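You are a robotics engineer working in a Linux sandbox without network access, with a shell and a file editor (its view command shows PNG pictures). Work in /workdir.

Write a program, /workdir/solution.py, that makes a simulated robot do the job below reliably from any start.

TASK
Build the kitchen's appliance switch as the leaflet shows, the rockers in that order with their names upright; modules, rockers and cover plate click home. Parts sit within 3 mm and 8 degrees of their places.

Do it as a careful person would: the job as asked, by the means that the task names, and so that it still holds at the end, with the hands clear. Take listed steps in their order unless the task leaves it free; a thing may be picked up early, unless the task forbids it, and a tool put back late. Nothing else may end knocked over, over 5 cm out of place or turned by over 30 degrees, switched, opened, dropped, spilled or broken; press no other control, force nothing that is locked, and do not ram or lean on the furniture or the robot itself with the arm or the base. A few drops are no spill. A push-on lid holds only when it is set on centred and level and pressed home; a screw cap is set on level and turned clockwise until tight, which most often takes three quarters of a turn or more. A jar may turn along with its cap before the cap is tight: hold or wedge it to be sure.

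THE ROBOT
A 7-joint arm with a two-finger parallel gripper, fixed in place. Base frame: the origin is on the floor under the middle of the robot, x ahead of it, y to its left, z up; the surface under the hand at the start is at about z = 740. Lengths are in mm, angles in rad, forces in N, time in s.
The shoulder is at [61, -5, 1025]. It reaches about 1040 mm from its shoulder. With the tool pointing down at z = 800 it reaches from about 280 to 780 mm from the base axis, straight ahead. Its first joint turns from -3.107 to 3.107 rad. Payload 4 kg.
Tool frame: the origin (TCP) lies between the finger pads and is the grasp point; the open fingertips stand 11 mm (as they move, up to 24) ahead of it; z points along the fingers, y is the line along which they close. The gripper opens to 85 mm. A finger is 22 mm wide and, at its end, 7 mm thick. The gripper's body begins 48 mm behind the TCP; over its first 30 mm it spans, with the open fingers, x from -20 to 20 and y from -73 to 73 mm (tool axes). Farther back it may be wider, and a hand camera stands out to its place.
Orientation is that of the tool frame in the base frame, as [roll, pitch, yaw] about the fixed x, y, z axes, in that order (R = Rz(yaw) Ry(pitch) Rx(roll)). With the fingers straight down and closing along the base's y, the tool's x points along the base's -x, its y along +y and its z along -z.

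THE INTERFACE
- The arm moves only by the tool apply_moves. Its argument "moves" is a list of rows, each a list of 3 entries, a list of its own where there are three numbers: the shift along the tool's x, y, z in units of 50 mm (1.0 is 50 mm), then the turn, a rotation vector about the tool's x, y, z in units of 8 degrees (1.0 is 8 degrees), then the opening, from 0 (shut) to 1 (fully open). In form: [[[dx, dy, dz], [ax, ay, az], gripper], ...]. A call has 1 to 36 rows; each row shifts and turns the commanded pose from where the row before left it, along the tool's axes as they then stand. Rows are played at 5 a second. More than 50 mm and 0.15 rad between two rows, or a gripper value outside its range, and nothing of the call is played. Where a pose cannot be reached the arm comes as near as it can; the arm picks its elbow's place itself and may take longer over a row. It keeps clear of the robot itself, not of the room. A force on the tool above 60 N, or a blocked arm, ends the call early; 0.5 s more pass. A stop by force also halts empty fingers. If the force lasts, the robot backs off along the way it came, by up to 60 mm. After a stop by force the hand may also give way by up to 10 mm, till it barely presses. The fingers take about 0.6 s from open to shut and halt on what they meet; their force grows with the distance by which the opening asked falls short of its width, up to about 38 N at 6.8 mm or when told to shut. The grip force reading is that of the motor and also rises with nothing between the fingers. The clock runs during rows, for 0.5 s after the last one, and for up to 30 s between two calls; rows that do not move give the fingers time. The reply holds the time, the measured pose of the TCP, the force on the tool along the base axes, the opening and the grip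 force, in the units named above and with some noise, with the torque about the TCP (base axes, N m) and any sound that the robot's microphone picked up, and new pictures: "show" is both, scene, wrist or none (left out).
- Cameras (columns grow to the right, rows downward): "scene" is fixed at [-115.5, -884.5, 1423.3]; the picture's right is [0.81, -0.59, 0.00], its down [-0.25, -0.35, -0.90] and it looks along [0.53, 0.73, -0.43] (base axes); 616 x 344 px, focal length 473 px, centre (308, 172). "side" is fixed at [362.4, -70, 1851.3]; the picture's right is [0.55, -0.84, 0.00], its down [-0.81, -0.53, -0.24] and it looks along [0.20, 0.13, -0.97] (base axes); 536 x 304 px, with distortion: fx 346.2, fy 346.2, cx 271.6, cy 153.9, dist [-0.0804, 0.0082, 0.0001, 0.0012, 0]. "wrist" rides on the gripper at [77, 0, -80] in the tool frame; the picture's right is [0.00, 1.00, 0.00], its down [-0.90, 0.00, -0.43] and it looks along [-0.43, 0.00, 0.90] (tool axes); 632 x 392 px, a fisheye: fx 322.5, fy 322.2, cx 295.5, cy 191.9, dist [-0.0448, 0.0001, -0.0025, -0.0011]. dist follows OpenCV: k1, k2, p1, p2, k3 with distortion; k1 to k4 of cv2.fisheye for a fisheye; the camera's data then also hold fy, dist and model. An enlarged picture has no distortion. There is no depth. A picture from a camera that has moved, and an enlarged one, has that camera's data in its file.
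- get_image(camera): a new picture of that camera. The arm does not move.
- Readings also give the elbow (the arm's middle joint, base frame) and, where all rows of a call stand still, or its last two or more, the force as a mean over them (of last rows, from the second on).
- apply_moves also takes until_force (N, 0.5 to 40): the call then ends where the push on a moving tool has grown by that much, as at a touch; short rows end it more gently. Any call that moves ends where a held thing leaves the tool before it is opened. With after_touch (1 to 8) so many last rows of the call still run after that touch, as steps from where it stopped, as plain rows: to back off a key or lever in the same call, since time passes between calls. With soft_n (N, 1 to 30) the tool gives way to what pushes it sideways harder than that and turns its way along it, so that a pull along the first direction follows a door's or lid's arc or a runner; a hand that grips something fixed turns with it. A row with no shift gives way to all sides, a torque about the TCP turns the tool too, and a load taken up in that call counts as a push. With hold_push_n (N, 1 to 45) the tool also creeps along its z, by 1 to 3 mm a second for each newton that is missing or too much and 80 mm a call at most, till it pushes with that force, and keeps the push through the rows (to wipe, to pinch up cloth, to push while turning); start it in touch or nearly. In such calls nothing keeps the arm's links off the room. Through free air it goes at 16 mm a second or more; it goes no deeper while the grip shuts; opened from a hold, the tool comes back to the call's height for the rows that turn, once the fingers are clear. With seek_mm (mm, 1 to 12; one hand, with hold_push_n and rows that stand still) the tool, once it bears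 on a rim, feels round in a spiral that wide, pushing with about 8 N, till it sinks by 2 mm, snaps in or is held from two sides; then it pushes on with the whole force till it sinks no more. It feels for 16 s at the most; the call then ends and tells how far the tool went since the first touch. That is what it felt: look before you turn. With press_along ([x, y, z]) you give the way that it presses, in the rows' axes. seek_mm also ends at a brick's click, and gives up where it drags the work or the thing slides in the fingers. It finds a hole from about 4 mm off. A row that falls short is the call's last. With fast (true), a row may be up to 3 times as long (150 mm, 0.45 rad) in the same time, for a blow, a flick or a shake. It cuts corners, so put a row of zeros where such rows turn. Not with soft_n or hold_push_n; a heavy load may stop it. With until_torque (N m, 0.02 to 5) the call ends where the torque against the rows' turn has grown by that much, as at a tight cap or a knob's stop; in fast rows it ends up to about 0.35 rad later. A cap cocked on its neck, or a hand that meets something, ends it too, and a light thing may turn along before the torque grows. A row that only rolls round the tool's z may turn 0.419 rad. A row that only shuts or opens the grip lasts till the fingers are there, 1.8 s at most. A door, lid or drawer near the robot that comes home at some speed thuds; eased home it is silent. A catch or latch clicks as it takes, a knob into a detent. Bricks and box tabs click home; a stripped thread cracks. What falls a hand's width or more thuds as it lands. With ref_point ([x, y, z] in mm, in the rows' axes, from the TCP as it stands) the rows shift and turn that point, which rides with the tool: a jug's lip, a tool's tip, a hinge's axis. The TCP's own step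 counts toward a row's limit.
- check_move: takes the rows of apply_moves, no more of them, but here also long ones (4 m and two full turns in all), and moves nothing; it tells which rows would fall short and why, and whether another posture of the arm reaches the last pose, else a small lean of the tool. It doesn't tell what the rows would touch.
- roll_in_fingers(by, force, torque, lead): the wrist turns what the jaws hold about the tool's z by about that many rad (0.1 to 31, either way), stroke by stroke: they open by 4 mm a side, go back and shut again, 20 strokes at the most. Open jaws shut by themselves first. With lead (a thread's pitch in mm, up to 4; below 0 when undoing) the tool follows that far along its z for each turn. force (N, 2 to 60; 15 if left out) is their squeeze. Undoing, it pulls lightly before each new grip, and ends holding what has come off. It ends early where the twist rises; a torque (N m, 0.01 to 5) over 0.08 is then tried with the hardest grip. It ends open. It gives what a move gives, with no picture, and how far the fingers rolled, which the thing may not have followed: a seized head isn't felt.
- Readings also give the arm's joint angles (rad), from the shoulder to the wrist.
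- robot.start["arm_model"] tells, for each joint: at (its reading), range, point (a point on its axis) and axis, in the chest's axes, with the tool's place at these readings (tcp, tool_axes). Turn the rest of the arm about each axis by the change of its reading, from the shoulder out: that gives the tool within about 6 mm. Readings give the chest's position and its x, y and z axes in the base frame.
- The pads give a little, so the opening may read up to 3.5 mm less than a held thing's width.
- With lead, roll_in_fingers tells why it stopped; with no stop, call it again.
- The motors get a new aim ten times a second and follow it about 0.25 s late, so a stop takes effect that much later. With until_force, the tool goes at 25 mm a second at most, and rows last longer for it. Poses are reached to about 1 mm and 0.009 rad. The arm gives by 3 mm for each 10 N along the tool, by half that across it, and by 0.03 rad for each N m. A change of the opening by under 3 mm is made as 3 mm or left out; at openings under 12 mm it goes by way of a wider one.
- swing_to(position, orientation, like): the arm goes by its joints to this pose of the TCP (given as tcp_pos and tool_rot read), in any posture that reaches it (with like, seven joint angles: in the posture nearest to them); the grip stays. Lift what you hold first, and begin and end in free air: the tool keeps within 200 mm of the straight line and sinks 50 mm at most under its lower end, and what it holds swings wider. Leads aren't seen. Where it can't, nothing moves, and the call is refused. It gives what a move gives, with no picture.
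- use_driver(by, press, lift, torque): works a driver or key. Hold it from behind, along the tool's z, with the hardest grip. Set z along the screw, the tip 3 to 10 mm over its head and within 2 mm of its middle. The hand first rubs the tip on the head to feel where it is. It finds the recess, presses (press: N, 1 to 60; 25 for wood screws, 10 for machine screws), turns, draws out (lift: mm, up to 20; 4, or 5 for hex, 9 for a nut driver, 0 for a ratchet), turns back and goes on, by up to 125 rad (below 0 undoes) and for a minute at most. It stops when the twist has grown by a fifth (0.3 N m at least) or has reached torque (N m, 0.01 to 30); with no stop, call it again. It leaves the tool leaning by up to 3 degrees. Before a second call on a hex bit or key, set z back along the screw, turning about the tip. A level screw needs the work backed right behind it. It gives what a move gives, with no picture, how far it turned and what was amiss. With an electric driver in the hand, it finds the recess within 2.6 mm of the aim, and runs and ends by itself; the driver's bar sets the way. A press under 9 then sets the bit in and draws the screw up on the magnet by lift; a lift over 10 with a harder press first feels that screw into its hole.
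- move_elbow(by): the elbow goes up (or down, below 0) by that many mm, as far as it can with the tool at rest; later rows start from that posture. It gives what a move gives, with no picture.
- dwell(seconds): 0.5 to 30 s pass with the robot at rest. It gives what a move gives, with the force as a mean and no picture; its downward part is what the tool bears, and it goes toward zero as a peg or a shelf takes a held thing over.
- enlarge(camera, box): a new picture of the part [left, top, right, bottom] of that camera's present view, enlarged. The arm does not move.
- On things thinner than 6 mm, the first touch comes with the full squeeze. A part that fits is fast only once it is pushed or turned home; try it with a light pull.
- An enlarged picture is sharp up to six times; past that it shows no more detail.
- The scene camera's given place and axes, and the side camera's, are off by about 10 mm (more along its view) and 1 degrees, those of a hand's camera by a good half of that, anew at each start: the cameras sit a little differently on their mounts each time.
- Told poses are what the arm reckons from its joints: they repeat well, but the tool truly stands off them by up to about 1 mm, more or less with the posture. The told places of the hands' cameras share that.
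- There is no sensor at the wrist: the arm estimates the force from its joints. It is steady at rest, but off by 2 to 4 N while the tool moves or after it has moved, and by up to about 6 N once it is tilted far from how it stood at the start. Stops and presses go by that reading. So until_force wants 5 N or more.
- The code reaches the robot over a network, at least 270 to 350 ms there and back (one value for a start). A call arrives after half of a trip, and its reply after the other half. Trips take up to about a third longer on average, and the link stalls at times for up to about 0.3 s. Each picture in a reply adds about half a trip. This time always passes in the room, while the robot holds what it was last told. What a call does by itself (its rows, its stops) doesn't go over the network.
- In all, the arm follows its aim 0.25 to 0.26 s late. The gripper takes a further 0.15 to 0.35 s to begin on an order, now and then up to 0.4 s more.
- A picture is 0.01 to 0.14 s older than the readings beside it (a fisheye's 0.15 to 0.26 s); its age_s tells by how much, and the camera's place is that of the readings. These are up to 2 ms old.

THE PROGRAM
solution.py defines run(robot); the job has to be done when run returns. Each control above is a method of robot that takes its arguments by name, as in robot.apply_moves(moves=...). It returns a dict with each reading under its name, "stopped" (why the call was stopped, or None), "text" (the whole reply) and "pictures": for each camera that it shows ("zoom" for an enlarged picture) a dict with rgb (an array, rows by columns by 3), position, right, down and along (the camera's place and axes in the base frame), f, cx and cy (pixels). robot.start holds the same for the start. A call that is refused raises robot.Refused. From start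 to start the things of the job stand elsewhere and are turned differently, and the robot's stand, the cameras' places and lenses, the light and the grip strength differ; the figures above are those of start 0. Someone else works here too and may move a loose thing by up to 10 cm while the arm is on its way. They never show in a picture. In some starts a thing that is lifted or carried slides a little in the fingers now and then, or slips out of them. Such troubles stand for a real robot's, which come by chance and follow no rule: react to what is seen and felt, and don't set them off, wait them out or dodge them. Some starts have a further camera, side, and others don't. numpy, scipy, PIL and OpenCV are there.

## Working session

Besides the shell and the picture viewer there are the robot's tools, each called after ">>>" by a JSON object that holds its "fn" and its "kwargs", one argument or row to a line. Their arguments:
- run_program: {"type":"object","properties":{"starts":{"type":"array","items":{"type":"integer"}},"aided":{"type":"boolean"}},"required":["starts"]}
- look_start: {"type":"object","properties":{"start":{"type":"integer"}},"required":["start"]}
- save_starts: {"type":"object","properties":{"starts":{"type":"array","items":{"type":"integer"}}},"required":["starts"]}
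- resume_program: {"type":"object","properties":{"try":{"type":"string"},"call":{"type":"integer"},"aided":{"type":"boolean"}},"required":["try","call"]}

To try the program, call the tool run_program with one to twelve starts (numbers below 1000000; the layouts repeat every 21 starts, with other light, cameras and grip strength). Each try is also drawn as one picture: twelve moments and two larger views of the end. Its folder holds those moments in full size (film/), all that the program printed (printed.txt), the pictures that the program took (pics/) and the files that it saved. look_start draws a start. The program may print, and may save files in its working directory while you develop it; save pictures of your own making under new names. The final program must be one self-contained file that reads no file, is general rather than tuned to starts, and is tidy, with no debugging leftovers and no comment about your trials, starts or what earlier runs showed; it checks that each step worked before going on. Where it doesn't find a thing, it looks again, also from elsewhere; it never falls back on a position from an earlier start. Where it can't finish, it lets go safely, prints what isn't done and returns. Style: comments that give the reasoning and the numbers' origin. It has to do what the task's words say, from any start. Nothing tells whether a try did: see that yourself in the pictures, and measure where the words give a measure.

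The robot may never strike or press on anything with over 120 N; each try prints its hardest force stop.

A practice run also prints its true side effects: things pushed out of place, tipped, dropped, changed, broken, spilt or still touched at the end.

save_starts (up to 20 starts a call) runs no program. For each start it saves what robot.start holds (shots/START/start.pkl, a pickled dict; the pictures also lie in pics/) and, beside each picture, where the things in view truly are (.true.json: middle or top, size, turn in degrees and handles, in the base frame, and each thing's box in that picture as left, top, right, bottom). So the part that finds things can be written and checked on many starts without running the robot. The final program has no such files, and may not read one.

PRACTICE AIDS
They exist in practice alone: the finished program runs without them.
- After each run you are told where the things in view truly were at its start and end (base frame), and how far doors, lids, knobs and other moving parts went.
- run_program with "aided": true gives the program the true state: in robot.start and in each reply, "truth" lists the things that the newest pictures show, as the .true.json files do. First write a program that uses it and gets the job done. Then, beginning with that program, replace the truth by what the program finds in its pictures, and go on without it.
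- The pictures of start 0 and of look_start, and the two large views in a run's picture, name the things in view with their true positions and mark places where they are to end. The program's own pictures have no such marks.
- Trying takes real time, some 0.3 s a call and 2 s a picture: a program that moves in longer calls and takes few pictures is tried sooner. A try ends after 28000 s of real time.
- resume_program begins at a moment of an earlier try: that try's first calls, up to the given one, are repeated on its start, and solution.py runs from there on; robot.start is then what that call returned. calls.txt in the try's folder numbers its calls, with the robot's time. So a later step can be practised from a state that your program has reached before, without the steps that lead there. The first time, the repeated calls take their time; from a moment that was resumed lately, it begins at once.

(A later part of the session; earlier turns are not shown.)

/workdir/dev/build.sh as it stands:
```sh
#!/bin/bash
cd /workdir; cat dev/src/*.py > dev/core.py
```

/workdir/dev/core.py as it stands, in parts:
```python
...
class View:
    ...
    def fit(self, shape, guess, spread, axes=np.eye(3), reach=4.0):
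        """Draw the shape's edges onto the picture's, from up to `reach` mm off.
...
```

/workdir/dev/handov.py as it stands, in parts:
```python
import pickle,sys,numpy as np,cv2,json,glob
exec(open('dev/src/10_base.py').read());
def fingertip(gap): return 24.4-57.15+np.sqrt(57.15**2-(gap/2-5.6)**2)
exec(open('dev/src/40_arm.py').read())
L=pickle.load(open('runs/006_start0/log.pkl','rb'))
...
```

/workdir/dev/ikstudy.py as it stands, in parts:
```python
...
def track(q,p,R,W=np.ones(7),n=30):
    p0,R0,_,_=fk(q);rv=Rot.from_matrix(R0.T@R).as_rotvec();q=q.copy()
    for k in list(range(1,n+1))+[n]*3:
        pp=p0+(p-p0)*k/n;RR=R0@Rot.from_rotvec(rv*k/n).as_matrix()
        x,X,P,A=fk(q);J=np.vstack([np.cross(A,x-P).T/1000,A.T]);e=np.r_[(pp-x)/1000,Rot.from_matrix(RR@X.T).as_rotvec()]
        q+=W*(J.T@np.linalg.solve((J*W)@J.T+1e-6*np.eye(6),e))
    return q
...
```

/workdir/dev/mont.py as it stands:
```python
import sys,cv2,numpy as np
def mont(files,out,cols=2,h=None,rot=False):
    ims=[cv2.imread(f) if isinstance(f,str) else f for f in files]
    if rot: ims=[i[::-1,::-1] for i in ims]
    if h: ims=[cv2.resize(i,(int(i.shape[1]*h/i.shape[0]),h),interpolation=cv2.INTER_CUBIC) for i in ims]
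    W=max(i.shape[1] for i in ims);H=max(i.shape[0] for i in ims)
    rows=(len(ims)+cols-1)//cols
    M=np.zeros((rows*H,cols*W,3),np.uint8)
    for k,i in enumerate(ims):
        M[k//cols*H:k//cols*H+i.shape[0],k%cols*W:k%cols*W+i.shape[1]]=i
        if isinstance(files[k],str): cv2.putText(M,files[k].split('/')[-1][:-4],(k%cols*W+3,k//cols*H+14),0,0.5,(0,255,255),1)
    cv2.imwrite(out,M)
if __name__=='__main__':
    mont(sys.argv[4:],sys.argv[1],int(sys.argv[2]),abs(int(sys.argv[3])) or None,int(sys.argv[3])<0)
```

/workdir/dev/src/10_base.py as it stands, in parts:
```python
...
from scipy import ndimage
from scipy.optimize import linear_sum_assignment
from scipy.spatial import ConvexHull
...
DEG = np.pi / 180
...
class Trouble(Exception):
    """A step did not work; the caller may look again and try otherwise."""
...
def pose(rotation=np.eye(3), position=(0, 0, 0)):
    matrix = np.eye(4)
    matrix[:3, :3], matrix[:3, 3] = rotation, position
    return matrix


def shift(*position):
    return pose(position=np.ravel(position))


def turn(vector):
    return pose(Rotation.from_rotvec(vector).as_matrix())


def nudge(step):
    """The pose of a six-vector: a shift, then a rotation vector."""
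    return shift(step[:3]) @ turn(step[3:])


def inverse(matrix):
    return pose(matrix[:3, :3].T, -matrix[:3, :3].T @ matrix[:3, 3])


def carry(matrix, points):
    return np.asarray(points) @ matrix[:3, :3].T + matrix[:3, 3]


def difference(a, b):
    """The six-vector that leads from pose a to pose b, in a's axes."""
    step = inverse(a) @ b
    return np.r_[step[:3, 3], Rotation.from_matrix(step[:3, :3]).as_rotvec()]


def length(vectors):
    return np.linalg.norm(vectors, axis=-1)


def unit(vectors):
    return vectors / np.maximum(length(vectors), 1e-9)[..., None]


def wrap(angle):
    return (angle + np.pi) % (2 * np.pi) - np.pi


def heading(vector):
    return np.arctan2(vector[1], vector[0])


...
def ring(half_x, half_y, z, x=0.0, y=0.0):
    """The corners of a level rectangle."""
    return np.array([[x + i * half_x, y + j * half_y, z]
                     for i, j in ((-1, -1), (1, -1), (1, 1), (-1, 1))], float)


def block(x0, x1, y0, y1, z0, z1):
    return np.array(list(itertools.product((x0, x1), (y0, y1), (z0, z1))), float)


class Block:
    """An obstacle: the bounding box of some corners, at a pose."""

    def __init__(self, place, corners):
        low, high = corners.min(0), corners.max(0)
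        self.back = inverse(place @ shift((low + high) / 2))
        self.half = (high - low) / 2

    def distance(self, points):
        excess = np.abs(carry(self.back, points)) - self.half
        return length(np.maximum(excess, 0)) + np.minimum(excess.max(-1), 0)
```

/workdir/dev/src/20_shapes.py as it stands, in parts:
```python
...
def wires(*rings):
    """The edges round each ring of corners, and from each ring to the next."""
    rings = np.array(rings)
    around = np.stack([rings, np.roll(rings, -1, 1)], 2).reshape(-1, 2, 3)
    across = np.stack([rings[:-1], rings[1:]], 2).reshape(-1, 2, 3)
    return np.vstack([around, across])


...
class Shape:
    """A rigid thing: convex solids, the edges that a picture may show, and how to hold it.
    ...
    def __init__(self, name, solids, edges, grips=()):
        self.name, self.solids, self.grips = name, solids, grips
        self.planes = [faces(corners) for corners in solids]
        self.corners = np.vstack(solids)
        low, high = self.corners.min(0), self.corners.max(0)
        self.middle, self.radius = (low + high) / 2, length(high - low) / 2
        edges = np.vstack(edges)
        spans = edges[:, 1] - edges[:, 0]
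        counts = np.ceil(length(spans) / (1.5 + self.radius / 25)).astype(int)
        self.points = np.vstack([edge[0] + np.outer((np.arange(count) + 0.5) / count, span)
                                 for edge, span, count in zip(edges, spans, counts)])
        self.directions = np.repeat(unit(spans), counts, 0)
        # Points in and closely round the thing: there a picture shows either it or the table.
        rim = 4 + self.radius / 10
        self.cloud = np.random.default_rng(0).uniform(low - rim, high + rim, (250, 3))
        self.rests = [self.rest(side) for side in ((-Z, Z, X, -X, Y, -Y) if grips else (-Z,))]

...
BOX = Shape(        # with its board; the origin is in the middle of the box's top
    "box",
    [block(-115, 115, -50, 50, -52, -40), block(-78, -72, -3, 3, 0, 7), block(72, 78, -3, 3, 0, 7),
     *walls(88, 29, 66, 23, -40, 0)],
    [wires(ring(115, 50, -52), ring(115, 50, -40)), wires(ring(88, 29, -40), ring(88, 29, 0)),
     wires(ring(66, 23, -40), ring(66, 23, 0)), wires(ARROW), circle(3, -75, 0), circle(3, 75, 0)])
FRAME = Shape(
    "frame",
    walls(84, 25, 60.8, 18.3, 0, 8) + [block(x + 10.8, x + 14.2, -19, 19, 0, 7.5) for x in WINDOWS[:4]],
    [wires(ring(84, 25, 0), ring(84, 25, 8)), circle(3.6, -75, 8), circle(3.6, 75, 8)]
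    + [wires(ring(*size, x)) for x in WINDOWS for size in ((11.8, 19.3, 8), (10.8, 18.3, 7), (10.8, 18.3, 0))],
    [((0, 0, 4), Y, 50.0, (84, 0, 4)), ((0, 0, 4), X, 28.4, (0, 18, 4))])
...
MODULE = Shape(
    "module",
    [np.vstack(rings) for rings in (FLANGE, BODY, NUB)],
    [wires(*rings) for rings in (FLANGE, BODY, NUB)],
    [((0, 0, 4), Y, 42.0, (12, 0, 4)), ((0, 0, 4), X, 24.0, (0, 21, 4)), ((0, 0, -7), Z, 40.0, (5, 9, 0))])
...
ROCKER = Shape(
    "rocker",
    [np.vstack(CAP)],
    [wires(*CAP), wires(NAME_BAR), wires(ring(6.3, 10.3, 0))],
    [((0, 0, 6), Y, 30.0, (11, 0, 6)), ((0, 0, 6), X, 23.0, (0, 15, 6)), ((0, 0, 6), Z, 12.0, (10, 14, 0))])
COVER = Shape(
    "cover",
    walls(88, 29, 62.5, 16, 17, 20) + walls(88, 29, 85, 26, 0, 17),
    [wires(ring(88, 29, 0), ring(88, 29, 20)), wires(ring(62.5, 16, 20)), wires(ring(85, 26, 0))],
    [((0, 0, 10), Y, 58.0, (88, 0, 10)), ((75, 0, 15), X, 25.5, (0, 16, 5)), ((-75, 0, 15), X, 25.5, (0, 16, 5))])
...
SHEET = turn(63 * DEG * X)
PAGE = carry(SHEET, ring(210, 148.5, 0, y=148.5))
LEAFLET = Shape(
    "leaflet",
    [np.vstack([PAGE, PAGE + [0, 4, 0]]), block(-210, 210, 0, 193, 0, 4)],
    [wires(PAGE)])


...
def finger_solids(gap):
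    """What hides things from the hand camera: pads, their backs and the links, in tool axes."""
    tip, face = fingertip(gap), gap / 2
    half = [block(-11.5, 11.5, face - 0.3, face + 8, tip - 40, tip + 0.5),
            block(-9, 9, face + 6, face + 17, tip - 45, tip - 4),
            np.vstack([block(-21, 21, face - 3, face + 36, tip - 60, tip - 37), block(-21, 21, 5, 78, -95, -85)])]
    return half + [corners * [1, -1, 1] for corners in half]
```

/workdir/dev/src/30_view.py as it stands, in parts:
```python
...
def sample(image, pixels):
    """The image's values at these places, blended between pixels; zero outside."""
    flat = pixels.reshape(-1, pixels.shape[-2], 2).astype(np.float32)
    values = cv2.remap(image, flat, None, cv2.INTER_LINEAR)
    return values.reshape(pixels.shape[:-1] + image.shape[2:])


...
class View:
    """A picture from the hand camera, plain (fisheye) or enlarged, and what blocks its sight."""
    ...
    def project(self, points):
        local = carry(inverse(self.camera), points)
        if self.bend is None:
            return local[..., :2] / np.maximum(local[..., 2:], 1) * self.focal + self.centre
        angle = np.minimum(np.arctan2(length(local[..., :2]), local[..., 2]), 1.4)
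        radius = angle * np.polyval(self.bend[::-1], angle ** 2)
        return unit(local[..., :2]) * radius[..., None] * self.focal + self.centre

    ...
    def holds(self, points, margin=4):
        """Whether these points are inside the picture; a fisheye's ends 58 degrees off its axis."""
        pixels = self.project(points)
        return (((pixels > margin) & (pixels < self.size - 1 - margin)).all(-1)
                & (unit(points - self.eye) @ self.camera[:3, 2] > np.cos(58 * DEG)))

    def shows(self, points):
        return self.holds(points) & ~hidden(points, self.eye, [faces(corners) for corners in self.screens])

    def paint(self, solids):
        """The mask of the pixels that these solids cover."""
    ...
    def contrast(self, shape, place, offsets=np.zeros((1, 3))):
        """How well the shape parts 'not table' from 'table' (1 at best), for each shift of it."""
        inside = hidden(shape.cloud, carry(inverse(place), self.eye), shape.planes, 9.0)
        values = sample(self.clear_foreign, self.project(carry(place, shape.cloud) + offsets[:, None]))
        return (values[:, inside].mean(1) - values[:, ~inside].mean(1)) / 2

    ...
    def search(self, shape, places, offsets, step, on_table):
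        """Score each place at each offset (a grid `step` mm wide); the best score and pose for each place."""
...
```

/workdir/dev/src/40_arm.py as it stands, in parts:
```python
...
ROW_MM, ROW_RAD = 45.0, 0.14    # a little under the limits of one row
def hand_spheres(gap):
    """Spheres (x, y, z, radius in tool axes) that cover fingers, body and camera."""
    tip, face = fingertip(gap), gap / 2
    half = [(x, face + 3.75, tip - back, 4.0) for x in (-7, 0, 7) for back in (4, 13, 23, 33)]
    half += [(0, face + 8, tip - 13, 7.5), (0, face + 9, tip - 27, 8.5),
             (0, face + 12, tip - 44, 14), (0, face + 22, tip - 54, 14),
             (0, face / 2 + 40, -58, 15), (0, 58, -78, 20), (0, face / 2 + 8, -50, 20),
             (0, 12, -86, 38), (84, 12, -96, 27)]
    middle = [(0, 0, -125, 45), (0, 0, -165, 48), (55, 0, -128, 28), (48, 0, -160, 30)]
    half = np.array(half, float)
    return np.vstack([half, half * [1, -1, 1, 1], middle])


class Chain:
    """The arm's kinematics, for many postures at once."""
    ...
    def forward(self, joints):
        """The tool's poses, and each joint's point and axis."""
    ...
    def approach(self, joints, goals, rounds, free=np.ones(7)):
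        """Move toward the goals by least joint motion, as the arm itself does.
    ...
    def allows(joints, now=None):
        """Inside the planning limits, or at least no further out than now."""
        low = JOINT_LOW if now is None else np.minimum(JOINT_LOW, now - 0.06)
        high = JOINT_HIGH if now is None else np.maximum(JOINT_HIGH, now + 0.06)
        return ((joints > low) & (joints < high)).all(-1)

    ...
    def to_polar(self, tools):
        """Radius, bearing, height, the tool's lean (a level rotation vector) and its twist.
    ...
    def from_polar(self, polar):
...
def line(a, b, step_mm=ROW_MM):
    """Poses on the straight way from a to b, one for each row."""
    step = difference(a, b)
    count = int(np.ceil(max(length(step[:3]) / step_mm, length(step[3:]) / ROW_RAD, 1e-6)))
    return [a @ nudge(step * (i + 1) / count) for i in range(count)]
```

View /workdir/dev/a.png

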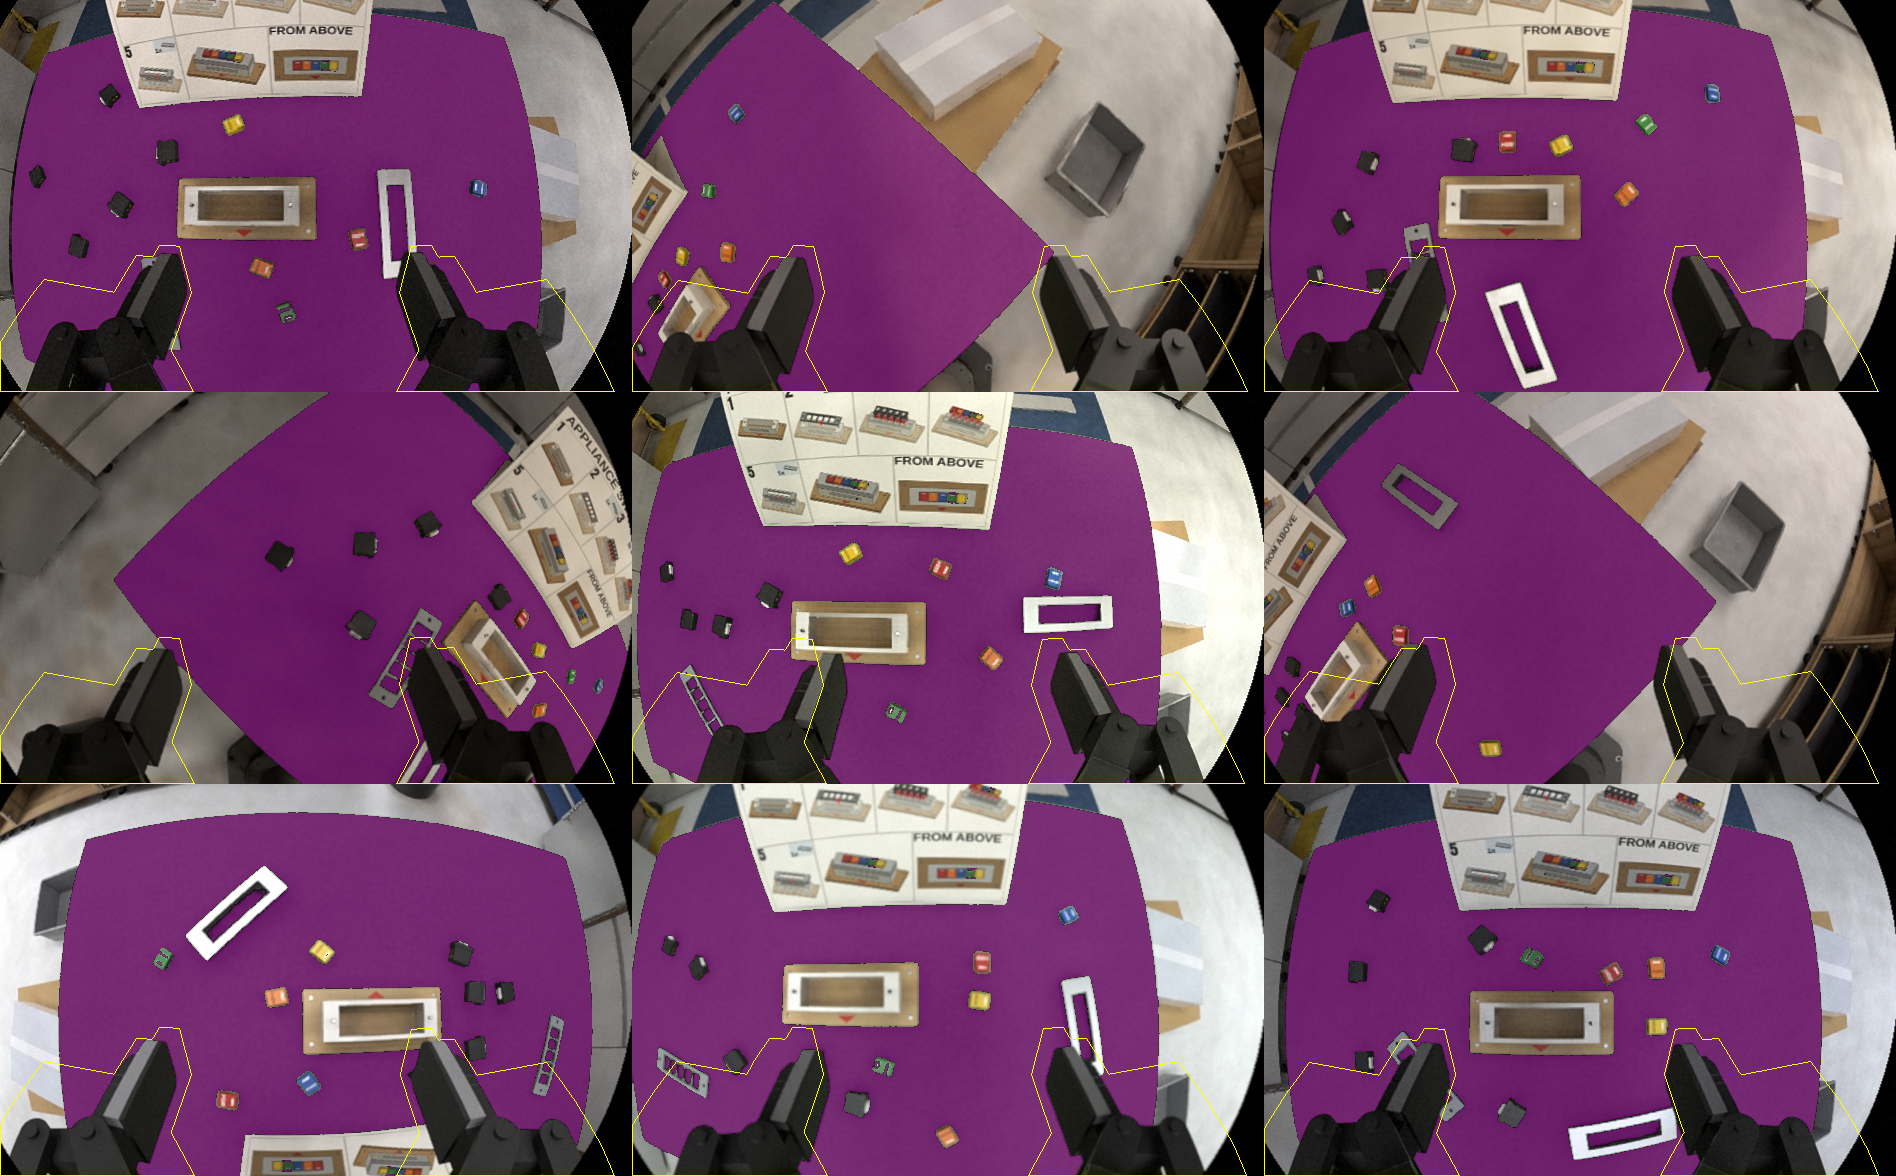

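```bash
cd /workdir; python - <<'E'
import re
s=open('dev/src/10_base.py').read()
s=s[:s.index('class Block:')].rstrip()+'\n\n\n'
open('dev/src/10_base.py','w').write(s)
s=open('dev/src/20_shapes.py').read()
s=s.replace('''LEAFLET = Shape(
    "leaflet",
    [np.vstack([PAGE, PAGE + [0, 4, 0]]), block(-210, 210, 0, 193, 0, 4)],
    [wires(PAGE)])
''','''LEAFLET = Shape("leaflet", [np.vstack([PAGE, PAGE + [0, 4, 0], block(-210, 210, 0, 193, 0, 0)])], [wires(PAGE)])
''')
s=s.replace('''np.vstack([block(-21, 21, face - 3, face + 36, tip - 60, tip - 37), block(-21, 21, 5, 78, -95, -85)])]''','''np.vstack([block(-16, 16, face - 2, face + 30, tip - 60, tip - 42), block(-20, 20, 5, 74, -95, -85)])]''')
s+='''class Thing:
    """Something on the bench or in the fingers."""

    def __init__(self, shape, place, name=None):
        self.shape, self.place, self.name = shape, place, name or shape.name
        self.loose = bool(shape.grips)

    @property
    def middle(self):
        return carry(self.place, self.shape.middle)

    @property
    def up(self):
        """The upward direction in the thing's own axes."""
        return self.place[2, :3]

    @property
    def solids(self):
        return [carry(self.place, corners) for corners in self.shape.solids]

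    def distance(self, points):
        """How far these points are from the thing, at least."""
        local = carry(inverse(self.place), points)
        result = length(local - self.shape.middle) - self.shape.radius
        near = result < 100
        exact = np.min([(local[near] @ planes[:, :3].T + planes[:, 3]).max(-1) for planes in self.shape.planes], 0)
        result[near] = np.maximum(result[near], exact)
        return result


'''
open('dev/src/20_shapes.py','w').write(s)
s=open('dev/src/40_arm.py').read()
s=s.replace('''(0, 12, -86, 38), (84, 12, -96, 27)]
    middle = [(0, 0, -125, 45), (0, 0, -165, 48), (55, 0, -128, 28), (48, 0, -160, 30)]''','''(0, 12, -86, 36), (55, 22, -140, 26)]
    middle = [(0, 0, -125, 45), (0, 0, -165, 48), (84, 0, -96, 23), (-42, 0, -100, 30)]''')
s=s.rstrip()+'''


class Arm:
    """Plays paths on the robot and keeps its latest readings."""

    def __init__(self, robot):
        self.robot, self.chain = robot, Chain(robot.start)
        self.note(robot.start)
        # Rows count from the commanded pose, which differs from the measured one under load.
        self.aim, self.opening = self.tool, 85.0

    def note(self, reply):
        self.tool = pose(Rotation.from_euler("xyz", reply["tool_rot"]).as_matrix(), reply["tcp_pos"])
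        self.joints, self.gap = np.array(reply["joint angles"]), reply["finger_gap"]
        self.push, self.heard = reply["ft_force"][2], str(reply.get("heard", ""))

    def play(self, path, opening=None, **options):
        """Follow the poses, one a row; gives the reason if the robot stopped early."""
        if opening is not None:
            self.opening = float(np.clip(opening, 0, 85))
        steps = [difference(a, b) for a, b in zip([self.aim] + path, path)]
        rows = [[(step[:3] / 50).tolist(), (step[3:] / (8 * DEG)).tolist(), self.opening / 85] for step in steps]
        for first in range(0, len(rows), 36):
            reply = self.robot.apply_moves(moves=rows[first:first + 36], **options)
            self.note(reply)
            if reply["stopped"]:
                self.aim = self.tool
                return reply["stopped"]
        self.aim = path[-1]
        return None

    def follow(self, path, opening=None):
        """A move through free air."""
        stopped = self.play(path, opening)
        if stopped or length(self.tool[:3, 3] - path[-1][:3, 3]) > 8:
            self.aim = self.tool
            raise Trouble(f"the arm did not get there ({stopped or 'out of reach'})")

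    def go(self, goal):
        self.follow(line(self.aim, goal))

    def grip(self, opening):
        self.play([self.aim], opening)

    def rise(self, height):
        """Go straight up from the commanded pose; once free, the tool is where it is told to be."""
        stopped = self.play(line(self.aim, shift(0, 0, height) @ self.aim, 25))
        if length(self.tool[:3, 3] - self.aim[:3, 3]) > 2 and abs(self.push) < 8:
            self.aim = self.tool
        return stopped

    def feel(self, goal, force=8, speed=25):
        """Go toward the goal until something resists; whether it did. The force reading wanders by 4 N."""
        return bool(self.play(line(self.aim, goal, speed / 5), until_force=force))

    def settle(self, goal):
        """Friction leaves the tool up to 1 mm off its aim; aim past the goal until it stands on it."""
        self.go(goal)
        for _ in range(4):
            error = difference(self.tool, goal)
            if length(error[:2]) < 0.3 and length(error[3:]) < 0.007:
                break
            self.go(self.aim @ nudge(0.8 * error))

    def lift_elbow(self):
        """Plans count on an elbow on top of the arm, but it drifts aside over many moves."""
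        points = self.chain.forward(self.joints[None])[1][0]
        aside = unit(np.cross(Z, points[5] - points[1])) @ (points[3] - points[1])
        if abs(aside) > 70:
            self.note(self.robot.move_elbow(by=200))

    def route(self, joints, start, goal, room):
        """A path from start to goal that the arm can follow with room to spare, and its last posture.

        `room` tells for tool poses and arm points how far they stay from everything.
        Low paths come first, so that a part which slips has not far to fall.
        """
        a, b = self.chain.to_polar(np.array([start, goal]))
        a[5] = joints[6] + wrap(a[5] - joints[6])
        for lift, radius in itertools.product((None, 0, 40, 90, 160, 250, 340), (None, 600, 480)):
            corners = np.array([a, a, b, b])
            if lift is not None:
                corners[1:3, 2] = max(a[2], b[2]) + lift
            if radius is not None:
                corners[1:3, 0] = radius
            path = [start]
            for here, there in zip(corners, corners[1:]):
                fine = self.chain.from_polar(np.linspace(here, there, 9))
                steps = np.array([difference(u, v) for u, v in zip(fine, fine[1:])])
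                count = int(np.ceil(8 * max(length(steps[:, :3]).max() / ROW_MM, length(steps[:, 3:]).max() / ROW_RAD)
                                    - 1e-3))
                # Each leg begins with a row at rest, or the lagging arm would cut the corner.
                if count:
                    path += list(self.chain.from_polar(np.linspace(here, there, count + 1)))[len(path) == 1:]
            path.append(goal)
            end = self.rehearse(joints, path, room)
            if end is not None:
                return path[1:], end
        return None, None

    def rehearse(self, joints, path, room):
        """The last posture on this path, if all of it is in reach and as free as its ends, up to 20 mm."""
        tools = np.array([a @ nudge(difference(a, b) * share) for a, b in zip(path, path[1:]) for share in (0, 0.5)]
                         + path[-1:])
        free = room(tools, None)
        if free.min() < min(20, free[0] - 2, free[-1] - 2):
            return None
        postures, skeletons = joints[None], []
        for tool in tools:
            postures, points, met = self.chain.approach(postures, tool[None], 3)
            if not (met & self.chain.allows(postures, joints))[0]:
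                return None
            skeletons.append(points[0])
        free = room(None, np.array(skeletons))
        return postures[0] if free.min() >= min(0, free[0] - 2) else None


'''
open('dev/src/40_arm.py','w').write(s)
E
cat > dev/src/50_bench.py <<'E'
# ---------------------------------------------------------------- the bench

PARTS = (FRAME, MODULE, ROCKER, COVER)
HUES = {"red": 0, "orange": 26, "yellow": 50, "green": 130, "blue": 218}    # in degrees
CELL = 10
CELLS = np.stack(np.meshgrid(*2 * [np.arange(-1200, 1201, CELL)]), -1)      # a map of all within reach


def colour_gaps(rgb):
    """How far the hue of these colours is from each of the rockers' hues, in degrees."""
    hues = cv2.cvtColor(np.float32(rgb).reshape(1, -1, 3), cv2.COLOR_RGB2HSV)[0, :, :1]
    return np.abs(wrap((hues - list(HUES.values())) * DEG)) / DEG


def square(reach, step, across=X, along=Y):
    """A grid of offsets in a plane."""
    marks = np.arange(-round(reach / step), round(reach / step) + 1) * step
    return np.array([i * across + j * along for i in marks for j in marks])


def grow(mask, pixels):
    return cv2.dilate(mask.astype(np.uint8), np.ones((2 * pixels + 1,) * 2, np.uint8)) > 0


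class Bench:
    """What the hand camera has found out about the bench and the things on it."""

    def __init__(self, robot, arm):
        self.robot, self.arm = robot, arm
        self.things = []
        self.level = 740.0          # the bench's top, roughly; a touch measures it later
        self.doubt = 8.0            # how far a height may be off, the camera's mount included
        self.mount = np.eye(4)      # the camera's true pose, from its told one
        self.bare = np.zeros(CELLS.shape[:2], bool)
        self.lens = View(robot.start["pictures"]["wrist"], self.mount, arm.tool, arm.gap)
        self.seat = inverse(arm.tool) @ self.lens.told      # the camera's told pose on the tool

    def named(self, name):
        return [thing for thing in self.things if thing.name == name]

    def forget(self, thing):
        self.things = [other for other in self.things if other is not thing]

    def resting(self, rest, point, yaw):
        return shift(point[0], point[1], self.level) @ turn(yaw * Z) @ rest

    def spread(self, loose=True):
        """How far a thing that lies flat may be from a guess: anywhere along the bench, hardly off it."""
        tilt = 0.002 * self.doubt + 0.003
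        return [10, 10, self.doubt, tilt, tilt, 0.2]

    # ---- room to move

    def room(self, gap, load=None, skip=()):
        """A function that tells how far hand and load, or else the arm's links, stay from everything."""
        spheres = hand_spheres(gap)
        # The fingers' size is known to a millimetre, the housings' less well.
        spheres[:, 3] += np.where(spheres[:, 3] > 10, 4, 0)
        if load is not None:
            spheres = np.vstack([spheres, np.insert(load, 3, 0, 1)])

        def measure(tools, skeletons):
            if tools is None:
                centres, radii = Chain.spheres(skeletons), 60     # links of 46 mm radius, and a margin
            else:
                centres = spheres[:, :3] @ tools[:, :3, :3].transpose(0, 2, 1) + tools[:, None, :3, 3]
                radii = spheres[:, 3]
            # A hand that nears the top does so on purpose, so the top needs no margin for the fingers.
            gaps = [centres[..., 2] - self.level + 2]
            gaps += [thing.distance(centres) - (6 if thing.shape is LEAFLET else 0)
                     for thing in self.things if thing not in skip]
            return (np.min(gaps, 0) - radii).min(1)
        return measure

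    # ---- looking

    def view(self, picture):
        view = View(picture, self.mount, self.arm.tool, self.arm.gap)
        # A picture's pose is a newer reading of the tool's than the last move's.
        self.arm.tool = view.told @ inverse(self.seat)
        return view

    def zoom(self, points, subject=None):
        """An enlarged picture round these points, with the other things as screens."""
        self.lens.camera = self.arm.tool @ self.seat @ self.mount
        pixels = self.lens.project(points)
        # Enlarging sharpens up to six times.
        half = np.clip(0.5 * np.ptp(pixels, axis=0).max() + 10, self.lens.size[0] / 12, self.lens.size[1] / 2 - 1)
        centre = np.clip((pixels.min(0) + pixels.max(0)) / 2, half, self.lens.size - half - 1)
        reply = self.robot.enlarge(camera="wrist", box=np.r_[centre - half, centre + half].astype(int).tolist())
        view = self.view(reply["pictures"]["zoom"])
        view.screens += [corners for thing in self.things if thing is not subject for corners in thing.solids
                         if length(thing.middle - view.eye) < length(points.mean(0) - view.eye) + 250]
        return view

    def scan(self, shapes=PARTS):
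        """Take a picture, forget the parts that are gone, and take a close look at what is new."""
        view = self.view(self.robot.get_image(camera="wrist")["pictures"]["wrist"])
        ground = np.insert(CELLS, 2, self.level, -1).astype(float)
        green = view.holds(ground) & (sample(view.foreign, view.project(ground)) < -0.5)
        labels, count = ndimage.label(green)
        if count:
            self.bare |= labels == np.bincount(labels[green]).argmax()
        for thing in [thing for thing in self.things if thing.loose]:
            view.screens = view.fingers + [c for other in self.things if other is not thing for c in other.solids]
            points = carry(thing.place, thing.shape.points)
            if view.shows(points).mean() > 0.8 and np.mean(sample(view.foreign, view.project(points)) > 0) < 0.1:
                self.forget(thing)
        if self.bare.sum() > 100:
            self.examine(view, shapes)
        return view

    def examine(self, view, shapes):
        """Find the blots on the bench's top that no known thing explains, and recognise them."""
        top = np.zeros(self.bare.shape, np.uint8)
        cv2.fillConvexPoly(top, cv2.convexHull(np.argwhere(self.bare.T).astype(np.int32)), 1)
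        pixels = np.stack(np.meshgrid(*map(np.arange, view.size)), -1)
        # Parts are 8 to 40 mm high, so their outlines lie about 10 mm over the top.
        ground = view.ground(pixels, self.level + 10)
        on_top = sample(cv2.erode(top, None), (ground[..., :2] - CELLS[0, 0]) / CELL) > 0
        new = on_top & view.holds(ground) & (view.foreign > 0)
        fingers, tried = grow(view.paint(view.fingers), 4 + int(self.doubt)), np.zeros_like(new)
        for _ in range(20):
            known = grow(view.paint([corners for thing in self.things for corners in thing.solids]), 4)
            blots = ndimage.binary_opening(ndimage.binary_closing(new, iterations=2) & ~known & ~fingers & ~tried)
            labels, count = ndimage.label(blots)
            if not count:
                return
            blot = labels == np.bincount(labels[blots]).argmax()
            centre, sides, _ = cv2.minAreaRect(np.float32(ground[blot][:, :2]))
            fitting = [shape for shape in shapes if 0.55 < max(sides) / (2 * shape.radius) < 1.5 and min(sides) > 12]
            thing = self.recognise(fitting, centre) if fitting else None
            if thing is None and 45 < max(sides) < 260 and min(sides) > 20 and MODULE in shapes:
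                # Small parts that lie close together make one blot; begin with its thickest spot.
                thickest = ground.reshape(-1, 3)[ndimage.distance_transform_edt(blot).argmax()]
                thing = self.recognise((MODULE, ROCKER), thickest)
            if thing is None:
                tried |= grow(blot, 2)
            else:
                if thing.shape is not MODULE:
                    self.things = [other for other in self.things if other.name != thing.name]
                self.things.append(thing)

    def recognise(self, shapes, point):
        """The thing of one of these shapes that lies near this point, in whatever way, or None."""
        radius = max(shape.radius for shape in shapes)
        view = self.zoom(np.r_[point[:2], self.level + 10] + ring(radius, radius, 0) * 1.1)
        found = []
        for shape in shapes:
            step = 1.3 + shape.radius / 25
            yaws = np.arange(0, 2 * np.pi, 1.5 * step / shape.radius)
            places = [self.resting(rest, point, yaw) for rest in shape.rests for yaw in yaws]
            chosen = []
            for _, place in view.search(shape, places, square(5 * step, step), step, True):
                if len(chosen) < 10 and all(length(difference(place, other)[3:]) > 0.3 for other in chosen):
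                    chosen.append(place)
                    place, share = view.fit(shape, place, self.spread(), reach=1.5 * step)
                    found.append((share + view.contrast(shape, place)[0], share, shape, place))
        score, share, shape, place = max(found, key=lambda entry: entry[0])
        if score < 0.9 or share < 0.3 or view.shows(carry(place, shape.points)).mean() < 0.7:
            return None
        if shape is not ROCKER:
            return Thing(shape, place)
        colours = sample(view.rgb, view.project(carry(place, shape.middle + square(4, 1))))
        return Thing(shape, place, list(HUES)[colour_gaps(np.median(colours, 0)).argmin()] + " rocker")

    def find_leaflet(self, view, box):
        """The leaflet faces the same reader as the board's arrow; look for it all round the box."""
        view.screens = view.fingers + box.solids
        places = [self.resting(np.eye(4), box.middle, heading(box.place[:, 0]) + yaw * DEG) for yaw in range(-20, 21, 4)]
        found = []
        for place in places:
            offsets = square(480, 15)
            scores = view.contrast(LEAFLET, place, offsets)
            found.append((scores.max(), shift(offsets[scores.argmax()]) @ place))
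        return found


E
dev/build.sh; python -c "
import sys;sys.path.insert(0,'dev');import core
for s in (core.BOX,core.FRAME,core.MODULE,core.ROCKER,core.COVER,core.LEAFLET): print(s.name,len(s.points),s.radius,[ (r[2].round(2)) for r in s.rests][:3])"
```

```text
box 555 128.82255237341013 [array([ 0.,  0.,  1., 52.])]
frame 598 87.73254812211943 [array([0., 0., 1., 0.]), array([ 0.,  0., -1.,  8.]), array([-1.,  0.,  0., 84.])]
module 372 31.38470965295043 [array([ 0.,  0.,  1., 27.]), array([ 0.,  0., -1., 13.]), array([-1.  ,  0.  ,  0.06, 11.98])]
rocker 216 19.83053201505194 [array([0., 0., 1., 0.]), array([ 0.,  0., -1., 12.]), array([-1. ,  0. ,  0. , 11.5])]
cover 348 93.1933474020544 [array([0., 0., 1., 0.]), array([ 0.,  0., -1., 20.]), array([-1.,  0.,  0., 88.])]
leaflet 120 266.30690690429594 [array([0., 0., 1., 0.])]
```

```bash
cd /workdir; python - <<'E'
s=open('dev/src/50_bench.py').read()
s=s[:s.index('    def find_leaflet')]
s=s.replace('''    def spread(self, loose=True):
        """How far a thing that lies flat may be from a guess: anywhere along the bench, hardly off it."""
        tilt = 0.002 * self.doubt + 0.003
        return [10, 10, self.doubt, tilt, tilt, 0.2]

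''','')
s=s.replace('view.fit(shape, place, self.spread(), reach=1.5 * step)','view.fit(shape, place, flat_spread(self.doubt), reach=1.5 * step)')
s=s.replace('''            step = 1.3 + shape.radius / 25
            yaws''','''            step = shape.step
            yaws''')
s=s.replace('''def grow(mask''','''def flat_spread(height, tilt=None):
    """How far a thing that lies on a plane may be from a guess: anywhere along it, hardly off it."""
    tilt = tilt or 0.003 + 0.002 * height
    return [10, 10, height, tilt, tilt, 0.2]


def grow(mask''')
s=s.replace('''            gaps = [centres[..., 2] - self.level + 2]
''','''            gaps = [centres[..., 2] - self.level + 2]
            if tools is not None and not self.named("leaflet"):
                gaps[0] = gaps[0] - 300         # until it is found, the leaflet may stand anywhere
''')
s+='''    def track(self, thing, spread=None, axes=np.eye(3), reach=8.0, angle=0.2):
        """Measure anew a thing that may have slid and turned in the plane of the first two axes."""
        shape, middle = thing.shape, thing.middle
        corners = carry(thing.place, shape.corners)
        view = self.zoom(corners + unit(corners - middle) * (reach + 2), thing)
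        step = min(shape.step, reach / 2)
        angles = np.linspace(-angle, angle, 2 * int(angle * shape.radius / step / 1.5) + 3)
        places = [shift(middle) @ turn(axes[:, 2] * a) @ shift(-middle) @ thing.place for a in angles]
        found = view.search(shape, places, square(reach, step, axes[:, 0], axes[:, 1]), step, False)
        fits = [view.fit(shape, guess, spread or flat_spread(self.doubt), axes, 1.5 * step)
                for guess in [thing.place] + [place for _, place in found[:4]]]
        place, share = max(fits, key=lambda fit: fit[1])
        if share > 0.3:
            thing.place = place
        return view if share > 0.3 else None

    def calibrate(self, sightings, level=None):
        """Find the camera's true mount from (told camera pose, box in camera) pairs: the box stands still.

        The box's height and the camera's height on the tool trade against each other
        unless a touch has given the bench's level.
        """
        box = self.named("box")[0]

        def placed(x):
            return self.resting(BOX.rests[0] @ shift(0, 0, x[8]), x[6:8], x[9])

        def misfit(x):
            # The mount is off by about 6 mm and 0.6 degrees, a told pose by under 1 mm.
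            terms = [x[:6] / np.repeat([6, 0.01], 3), [(self.level + x[8] - (level or self.level)) / (0.1 if level else 8)]]
            for told, seen in sightings:
                spread = np.repeat([0.3 + length(seen[:3, 3]) / 1000, 0.002], 3)
                terms.append(difference(placed(x), told @ nudge(x[:6]) @ seen) / spread)
            return np.concatenate(terms)

        x = least_squares(misfit, np.r_[np.zeros(6), box.middle[:2], 0, heading(box.place[:, 0])],
                          loss="soft_l1", x_scale="jac").x
        box.place, self.mount = placed(x), nudge(x[:6])
        self.level += x[8]

    def find_leaflet(self, view):
        """Look for the sheet's lower edge: paper above it, bench before it and at its ends.

        It faces the reader, as the board's arrow does, and may stand anywhere round the box.
        """
        box = self.named("box")[0]
        view.screens = view.fingers + box.solids
        across = np.linspace(-195, 195, 14)
        paper = carry(SHEET, [[x, y, 0] for x in across for y in (20, 70)])
        front = np.array([[x, -14, 0] for x in across])
        ends = np.array([[x, y, 0] for x in (-228, -240, 228, 240) for y in (0, 12)])
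        offsets, best, guess = square(480, 12), 0, None
        for yaw in heading(box.place[:, 0]) + np.arange(-24, 25, 3) * DEG:
            place = self.resting(np.eye(4), box.middle, yaw)
            scores = sum(sign * sample(view.clear_foreign, view.project(carry(place, points) + offsets[:, None])).mean(1)
                         for sign, points in ((1, paper), (-1, front), (-1, ends)))
            if scores.max() > best:
                best, guess = scores.max(), shift(offsets[scores.argmax()]) @ place
        if best > 2.3:
            place, share = view.fit(LEAFLET, guess, flat_spread(2, 0.003), reach=15)
            if share > 0.5:
                self.things = [thing for thing in self.things if thing.shape is not LEAFLET] + [Thing(LEAFLET, place)]

    def read_order(self):
        """The rockers' colours from left to right in the leaflet's view from above, or None."""
        page = self.named("leaflet")[0].place @ SHEET
        row = PANEL + np.outer(np.arange(-2, 3), [PANEL_PITCH, 0, 0])
        view = self.zoom(carry(page, PANEL + ring(90, 60, 0)), self.named("leaflet")[0])
        if not view.shows(carry(page, row)).all():
            return None
        patches = row[:, None] + square(0.25 * PANEL_PITCH, 0.25 * PANEL_PITCH)
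        best, order = 0, None
        for offset in square(14, 1):
            colours = sample(view.rgb, view.project(carry(page, patches + offset)))
            vivid = 1 - colours.min(-1) / (colours.max(-1) + 1)
            match = (vivid[..., None] * np.exp(-(colour_gaps(colours).reshape(5, -1, 5) / 20) ** 2)).mean(1)
            places, hues = linear_sum_assignment(-match)
            if match[places, hues].min() > best:
                best, order = match[places, hues].min(), [list(HUES)[hue] for hue in hues]
        return order if best > 0.15 else None


'''
open('dev/src/50_bench.py','w').write(s)
s=open('dev/src/20_shapes.py').read()
s=s.replace('''        counts = np.ceil(length(spans) / (1.5 + self.radius / 25)).astype(int)
''','''        self.step = 1.3 + self.radius / 25      # between edge points, and between the places of a search
        counts = np.ceil(length(spans) / self.step).astype(int)
''')
s=s.replace('''[wires(PAGE)])
''','''[wires(PAGE)])
# On the sheet: the middle of the row of rockers in the view 'from above', and its pitch.
PANEL, PANEL_PITCH = np.array([115.0, 60.0, 0.0]), 15.0
''')
open('dev/src/20_shapes.py','w').write(s)
s=open('dev/src/10_base.py').read()
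s=s.replace('import linear_sum_assignment','import least_squares, linear_sum_assignment')
open('dev/src/10_base.py','w').write(s)
E
dev/build.sh
cat > dev/t_leaf.py <<'E'
import pickle,sys,json;sys.path.insert(0,'dev')
from core import *
from mont import mont
ims=[];vs=[]
for i in range(4,10):
    import glob
    f=glob.glob(f'runs/003_start0/pics/{i:03d}_*.json')[0];p=json.load(open(f));p['rgb']=cv2.imread(f[:-5]+'.png')[:,:,::-1]
    print(f,{k:v for k,v in p.items() if k!='rgb'})
    ims.append(f[:-5]+'.png')
mont(ims,'dev/a.png',3,400)
E
python dev/t_leaf.py
```

```text
runs/003_start0/pics/004_wrist.json {'position': [660.2, 60.1, 1059.5], 'right': [-0.0014, 1.0, -0.0003], 'down': [0.5708, 0.0011, 0.8211], 'along': [0.8211, 0.001, -0.5708], 'f': 322.5, 'cx': 295.5, 'cy': 191.9, 'fy': 322.2, 'dist': [-0.0448, 0.0001, -0.0025, -0.0011], 'model': 'fisheye', 'age_s': 0.228}Traceback (most recent call last):
  File "/workdir/dev/t_leaf.py", line 7, in <module>
    f=glob.glob(f'runs/003_start0/pics/{i:03d}_*.json')[0];p=json.load(open(f));p['rgb']=cv2.imread(f[:-5]+'.png')[:,:,::-1]
      ~~~~~~~~~~~~~~~~~~~~~~~~~~~~~~~~~~~~~~~~~~~~~~~~~^^^
IndexError: list index out of range
```

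View /workdir/dev/a.png

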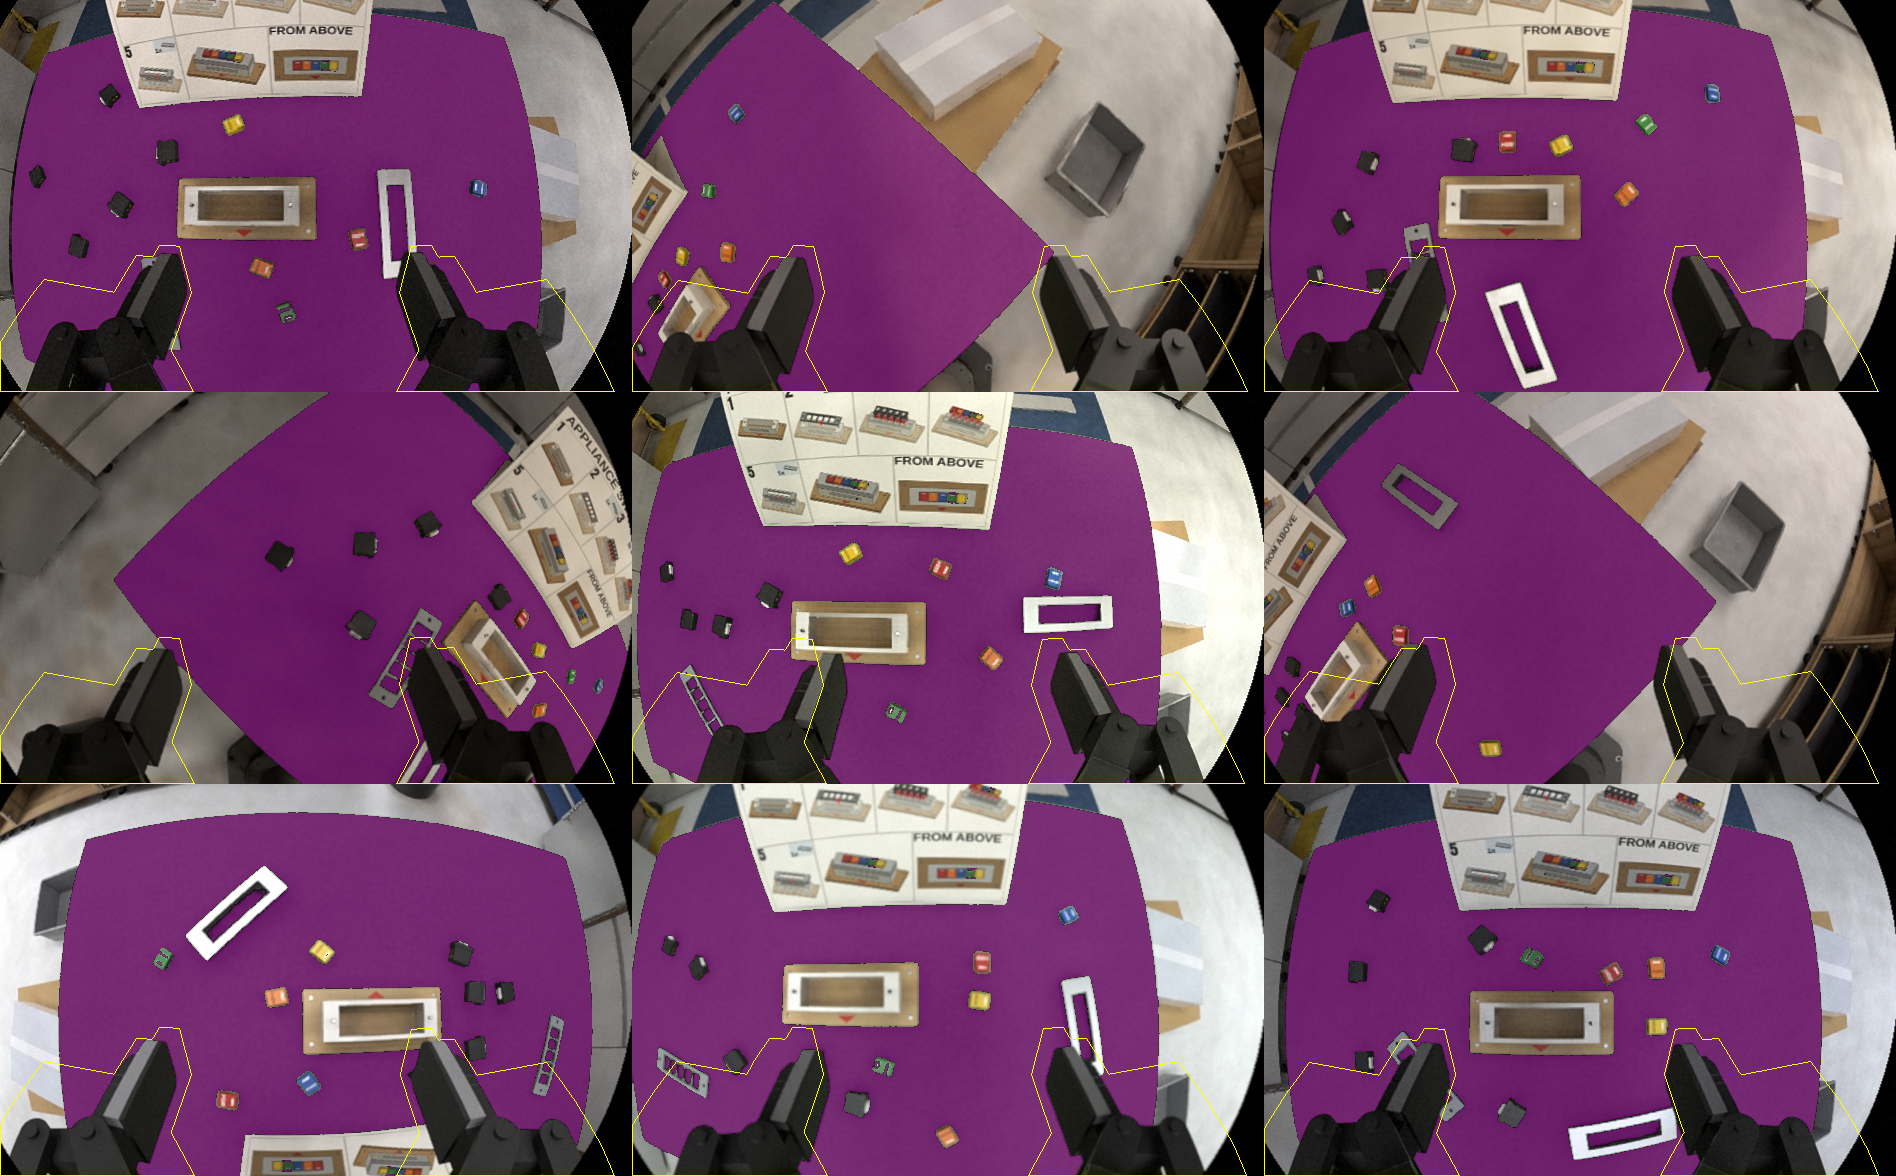

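```bash
cd /workdir; cat > dev/t_leaf.py <<'E'
import pickle,sys,json,time;sys.path.insert(0,'dev')
from core import *
from mont import mont
class Fake:
    def __init__(s,st): s.start=st
    def get_image(s,camera): return s.r
    def enlarge(s,camera,box):
        p=s.r['pictures']['wrist'];v=View(p,np.eye(4),np.eye(4),85)
        c=carry(inverse(v.camera),v.ground(np.array([[box[0],box[1]],[box[2],box[3]],[box[0],box[3]],[box[2],box[1]]]),700));c=c[:,:2]/c[:,2:]
        lo,hi=c.min(0),c.max(0);f=632/(hi-lo).max();cx,cy=316-f*(lo+hi)/2
        g=np.stack(np.meshgrid(np.arange(632.),np.arange(632.)),-1);ray=np.insert((g-[cx-.5,cy-.5])/f,2,1,-1)*500
        rgb=cv2.remap(p['rgb'],v.project(carry(v.camera,ray)).astype(np.float32),None,cv2.INTER_CUBIC)
        rgb=np.clip(rgb+np.random.randn(632,632,3)*3,0,255)
        return dict(pictures=dict(zoom=dict(rgb=rgb,f=f,cx=cx,cy=cy,**{k:p[k] for k in('position','right','down','along')})))
ims=[]
for s in range(12):
    L=pickle.load(open(f'runs/006_start{s}/log.pkl','rb'));rs=[r for r in L[1:] if 'wrist' in r['pictures']]
    R=Fake(L[0]);arm=Arm(R);b=Bench(R,arm);vs=[];t=time.time()
    for r in (rs[1],rs[0],rs[2]):
        R.r=r;arm.note(r);vs.append((r,b.scan([] if b.named('box') else [BOX])))
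    if not b.named('box'): print(s,'no box');continue
    bx=b.named('box')[0];o=[]
    for r,v in vs:
        b.things=[bx];b.find_leaflet(v);R.r=r;arm.note(r)
        if b.named('leaflet'):
            l=b.named('leaflet')[0];o.append((np.round(difference(bx.place,l.place),2)[[0,1,5]].tolist(),''.join(c[0] for c in b.read_order() or [])))
            g=np.stack(np.meshgrid(np.arange(-220.,220),np.arange(307.,-10,-1)),-1)
            if len(o)==1: ims.append(sample(v.rgb,v.project(carry(l.place@SHEET,np.insert(g,2,0,-1))))[:,:,::-1].astype(np.uint8))
    print(s,np.round(bx.place[:3,3]),round(heading(bx.place[:,0])/DEG),o,round(time.time()-t,1),flush=True)
mont(ims,'dev/a.png',4)
E
python dev/t_leaf.py
```

```text
0 [649.  83. 788.] -89 [([-7.48, 197.85, 0.01], 'robgy'), ([-7.72, 195.66, 0.01], 'robgy'), ([35.31, 193.23, 0.01], '')] 5.9
1 [594. 273. 793.] -90 [([331.54, 390.13, -0.0], ''), ([-30.81, 385.39, -0.0], '')] 7.7
2 [ 546. -434.  793.] 45 [([-117.2, 163.87, 0.06], '')] 5.0
3 [654.  28. 791.] -90 [([-55.99, 180.13, 0.04], 'robgy'), ([-60.25, 179.09, 0.03], 'robgy'), ([314.97, 407.09, 0.01], '')] 5.7
4 [651.  83. 799.] -90 [([-30.37, 197.7, -0.04], 'robgy'), ([348.82, 424.41, -0.0], ''), ([-23.2, 192.8, -0.04], 'robgy')] 5.7
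5 [600.  30. 792.] -90 [([64.97, 194.78, 0.01], 'robgy'), ([81.19, 194.39, 0.0], ''), ([75.76, 195.12, 0.01], 'robgy')] 5.8
6 [645.  79. 787.] 90 [([340.64, 385.36, -0.0], '')] 5.2
7 [598.  85. 783.] -90 [([-35.88, 165.98, -0.01], 'robgy'), ([338.69, 409.09, 0.0], ''), ([-44.83, 159.94, -0.01], 'robgy')] 6.8
8 [ 604. -129.  804.] -90 [([-104.68, 400.07, 0.0], '')] 11.0
9 no box
10 [650. -12. 793.] 90 [] 6.1
11 [643. 132. 793.] 91 [] 4.5
```

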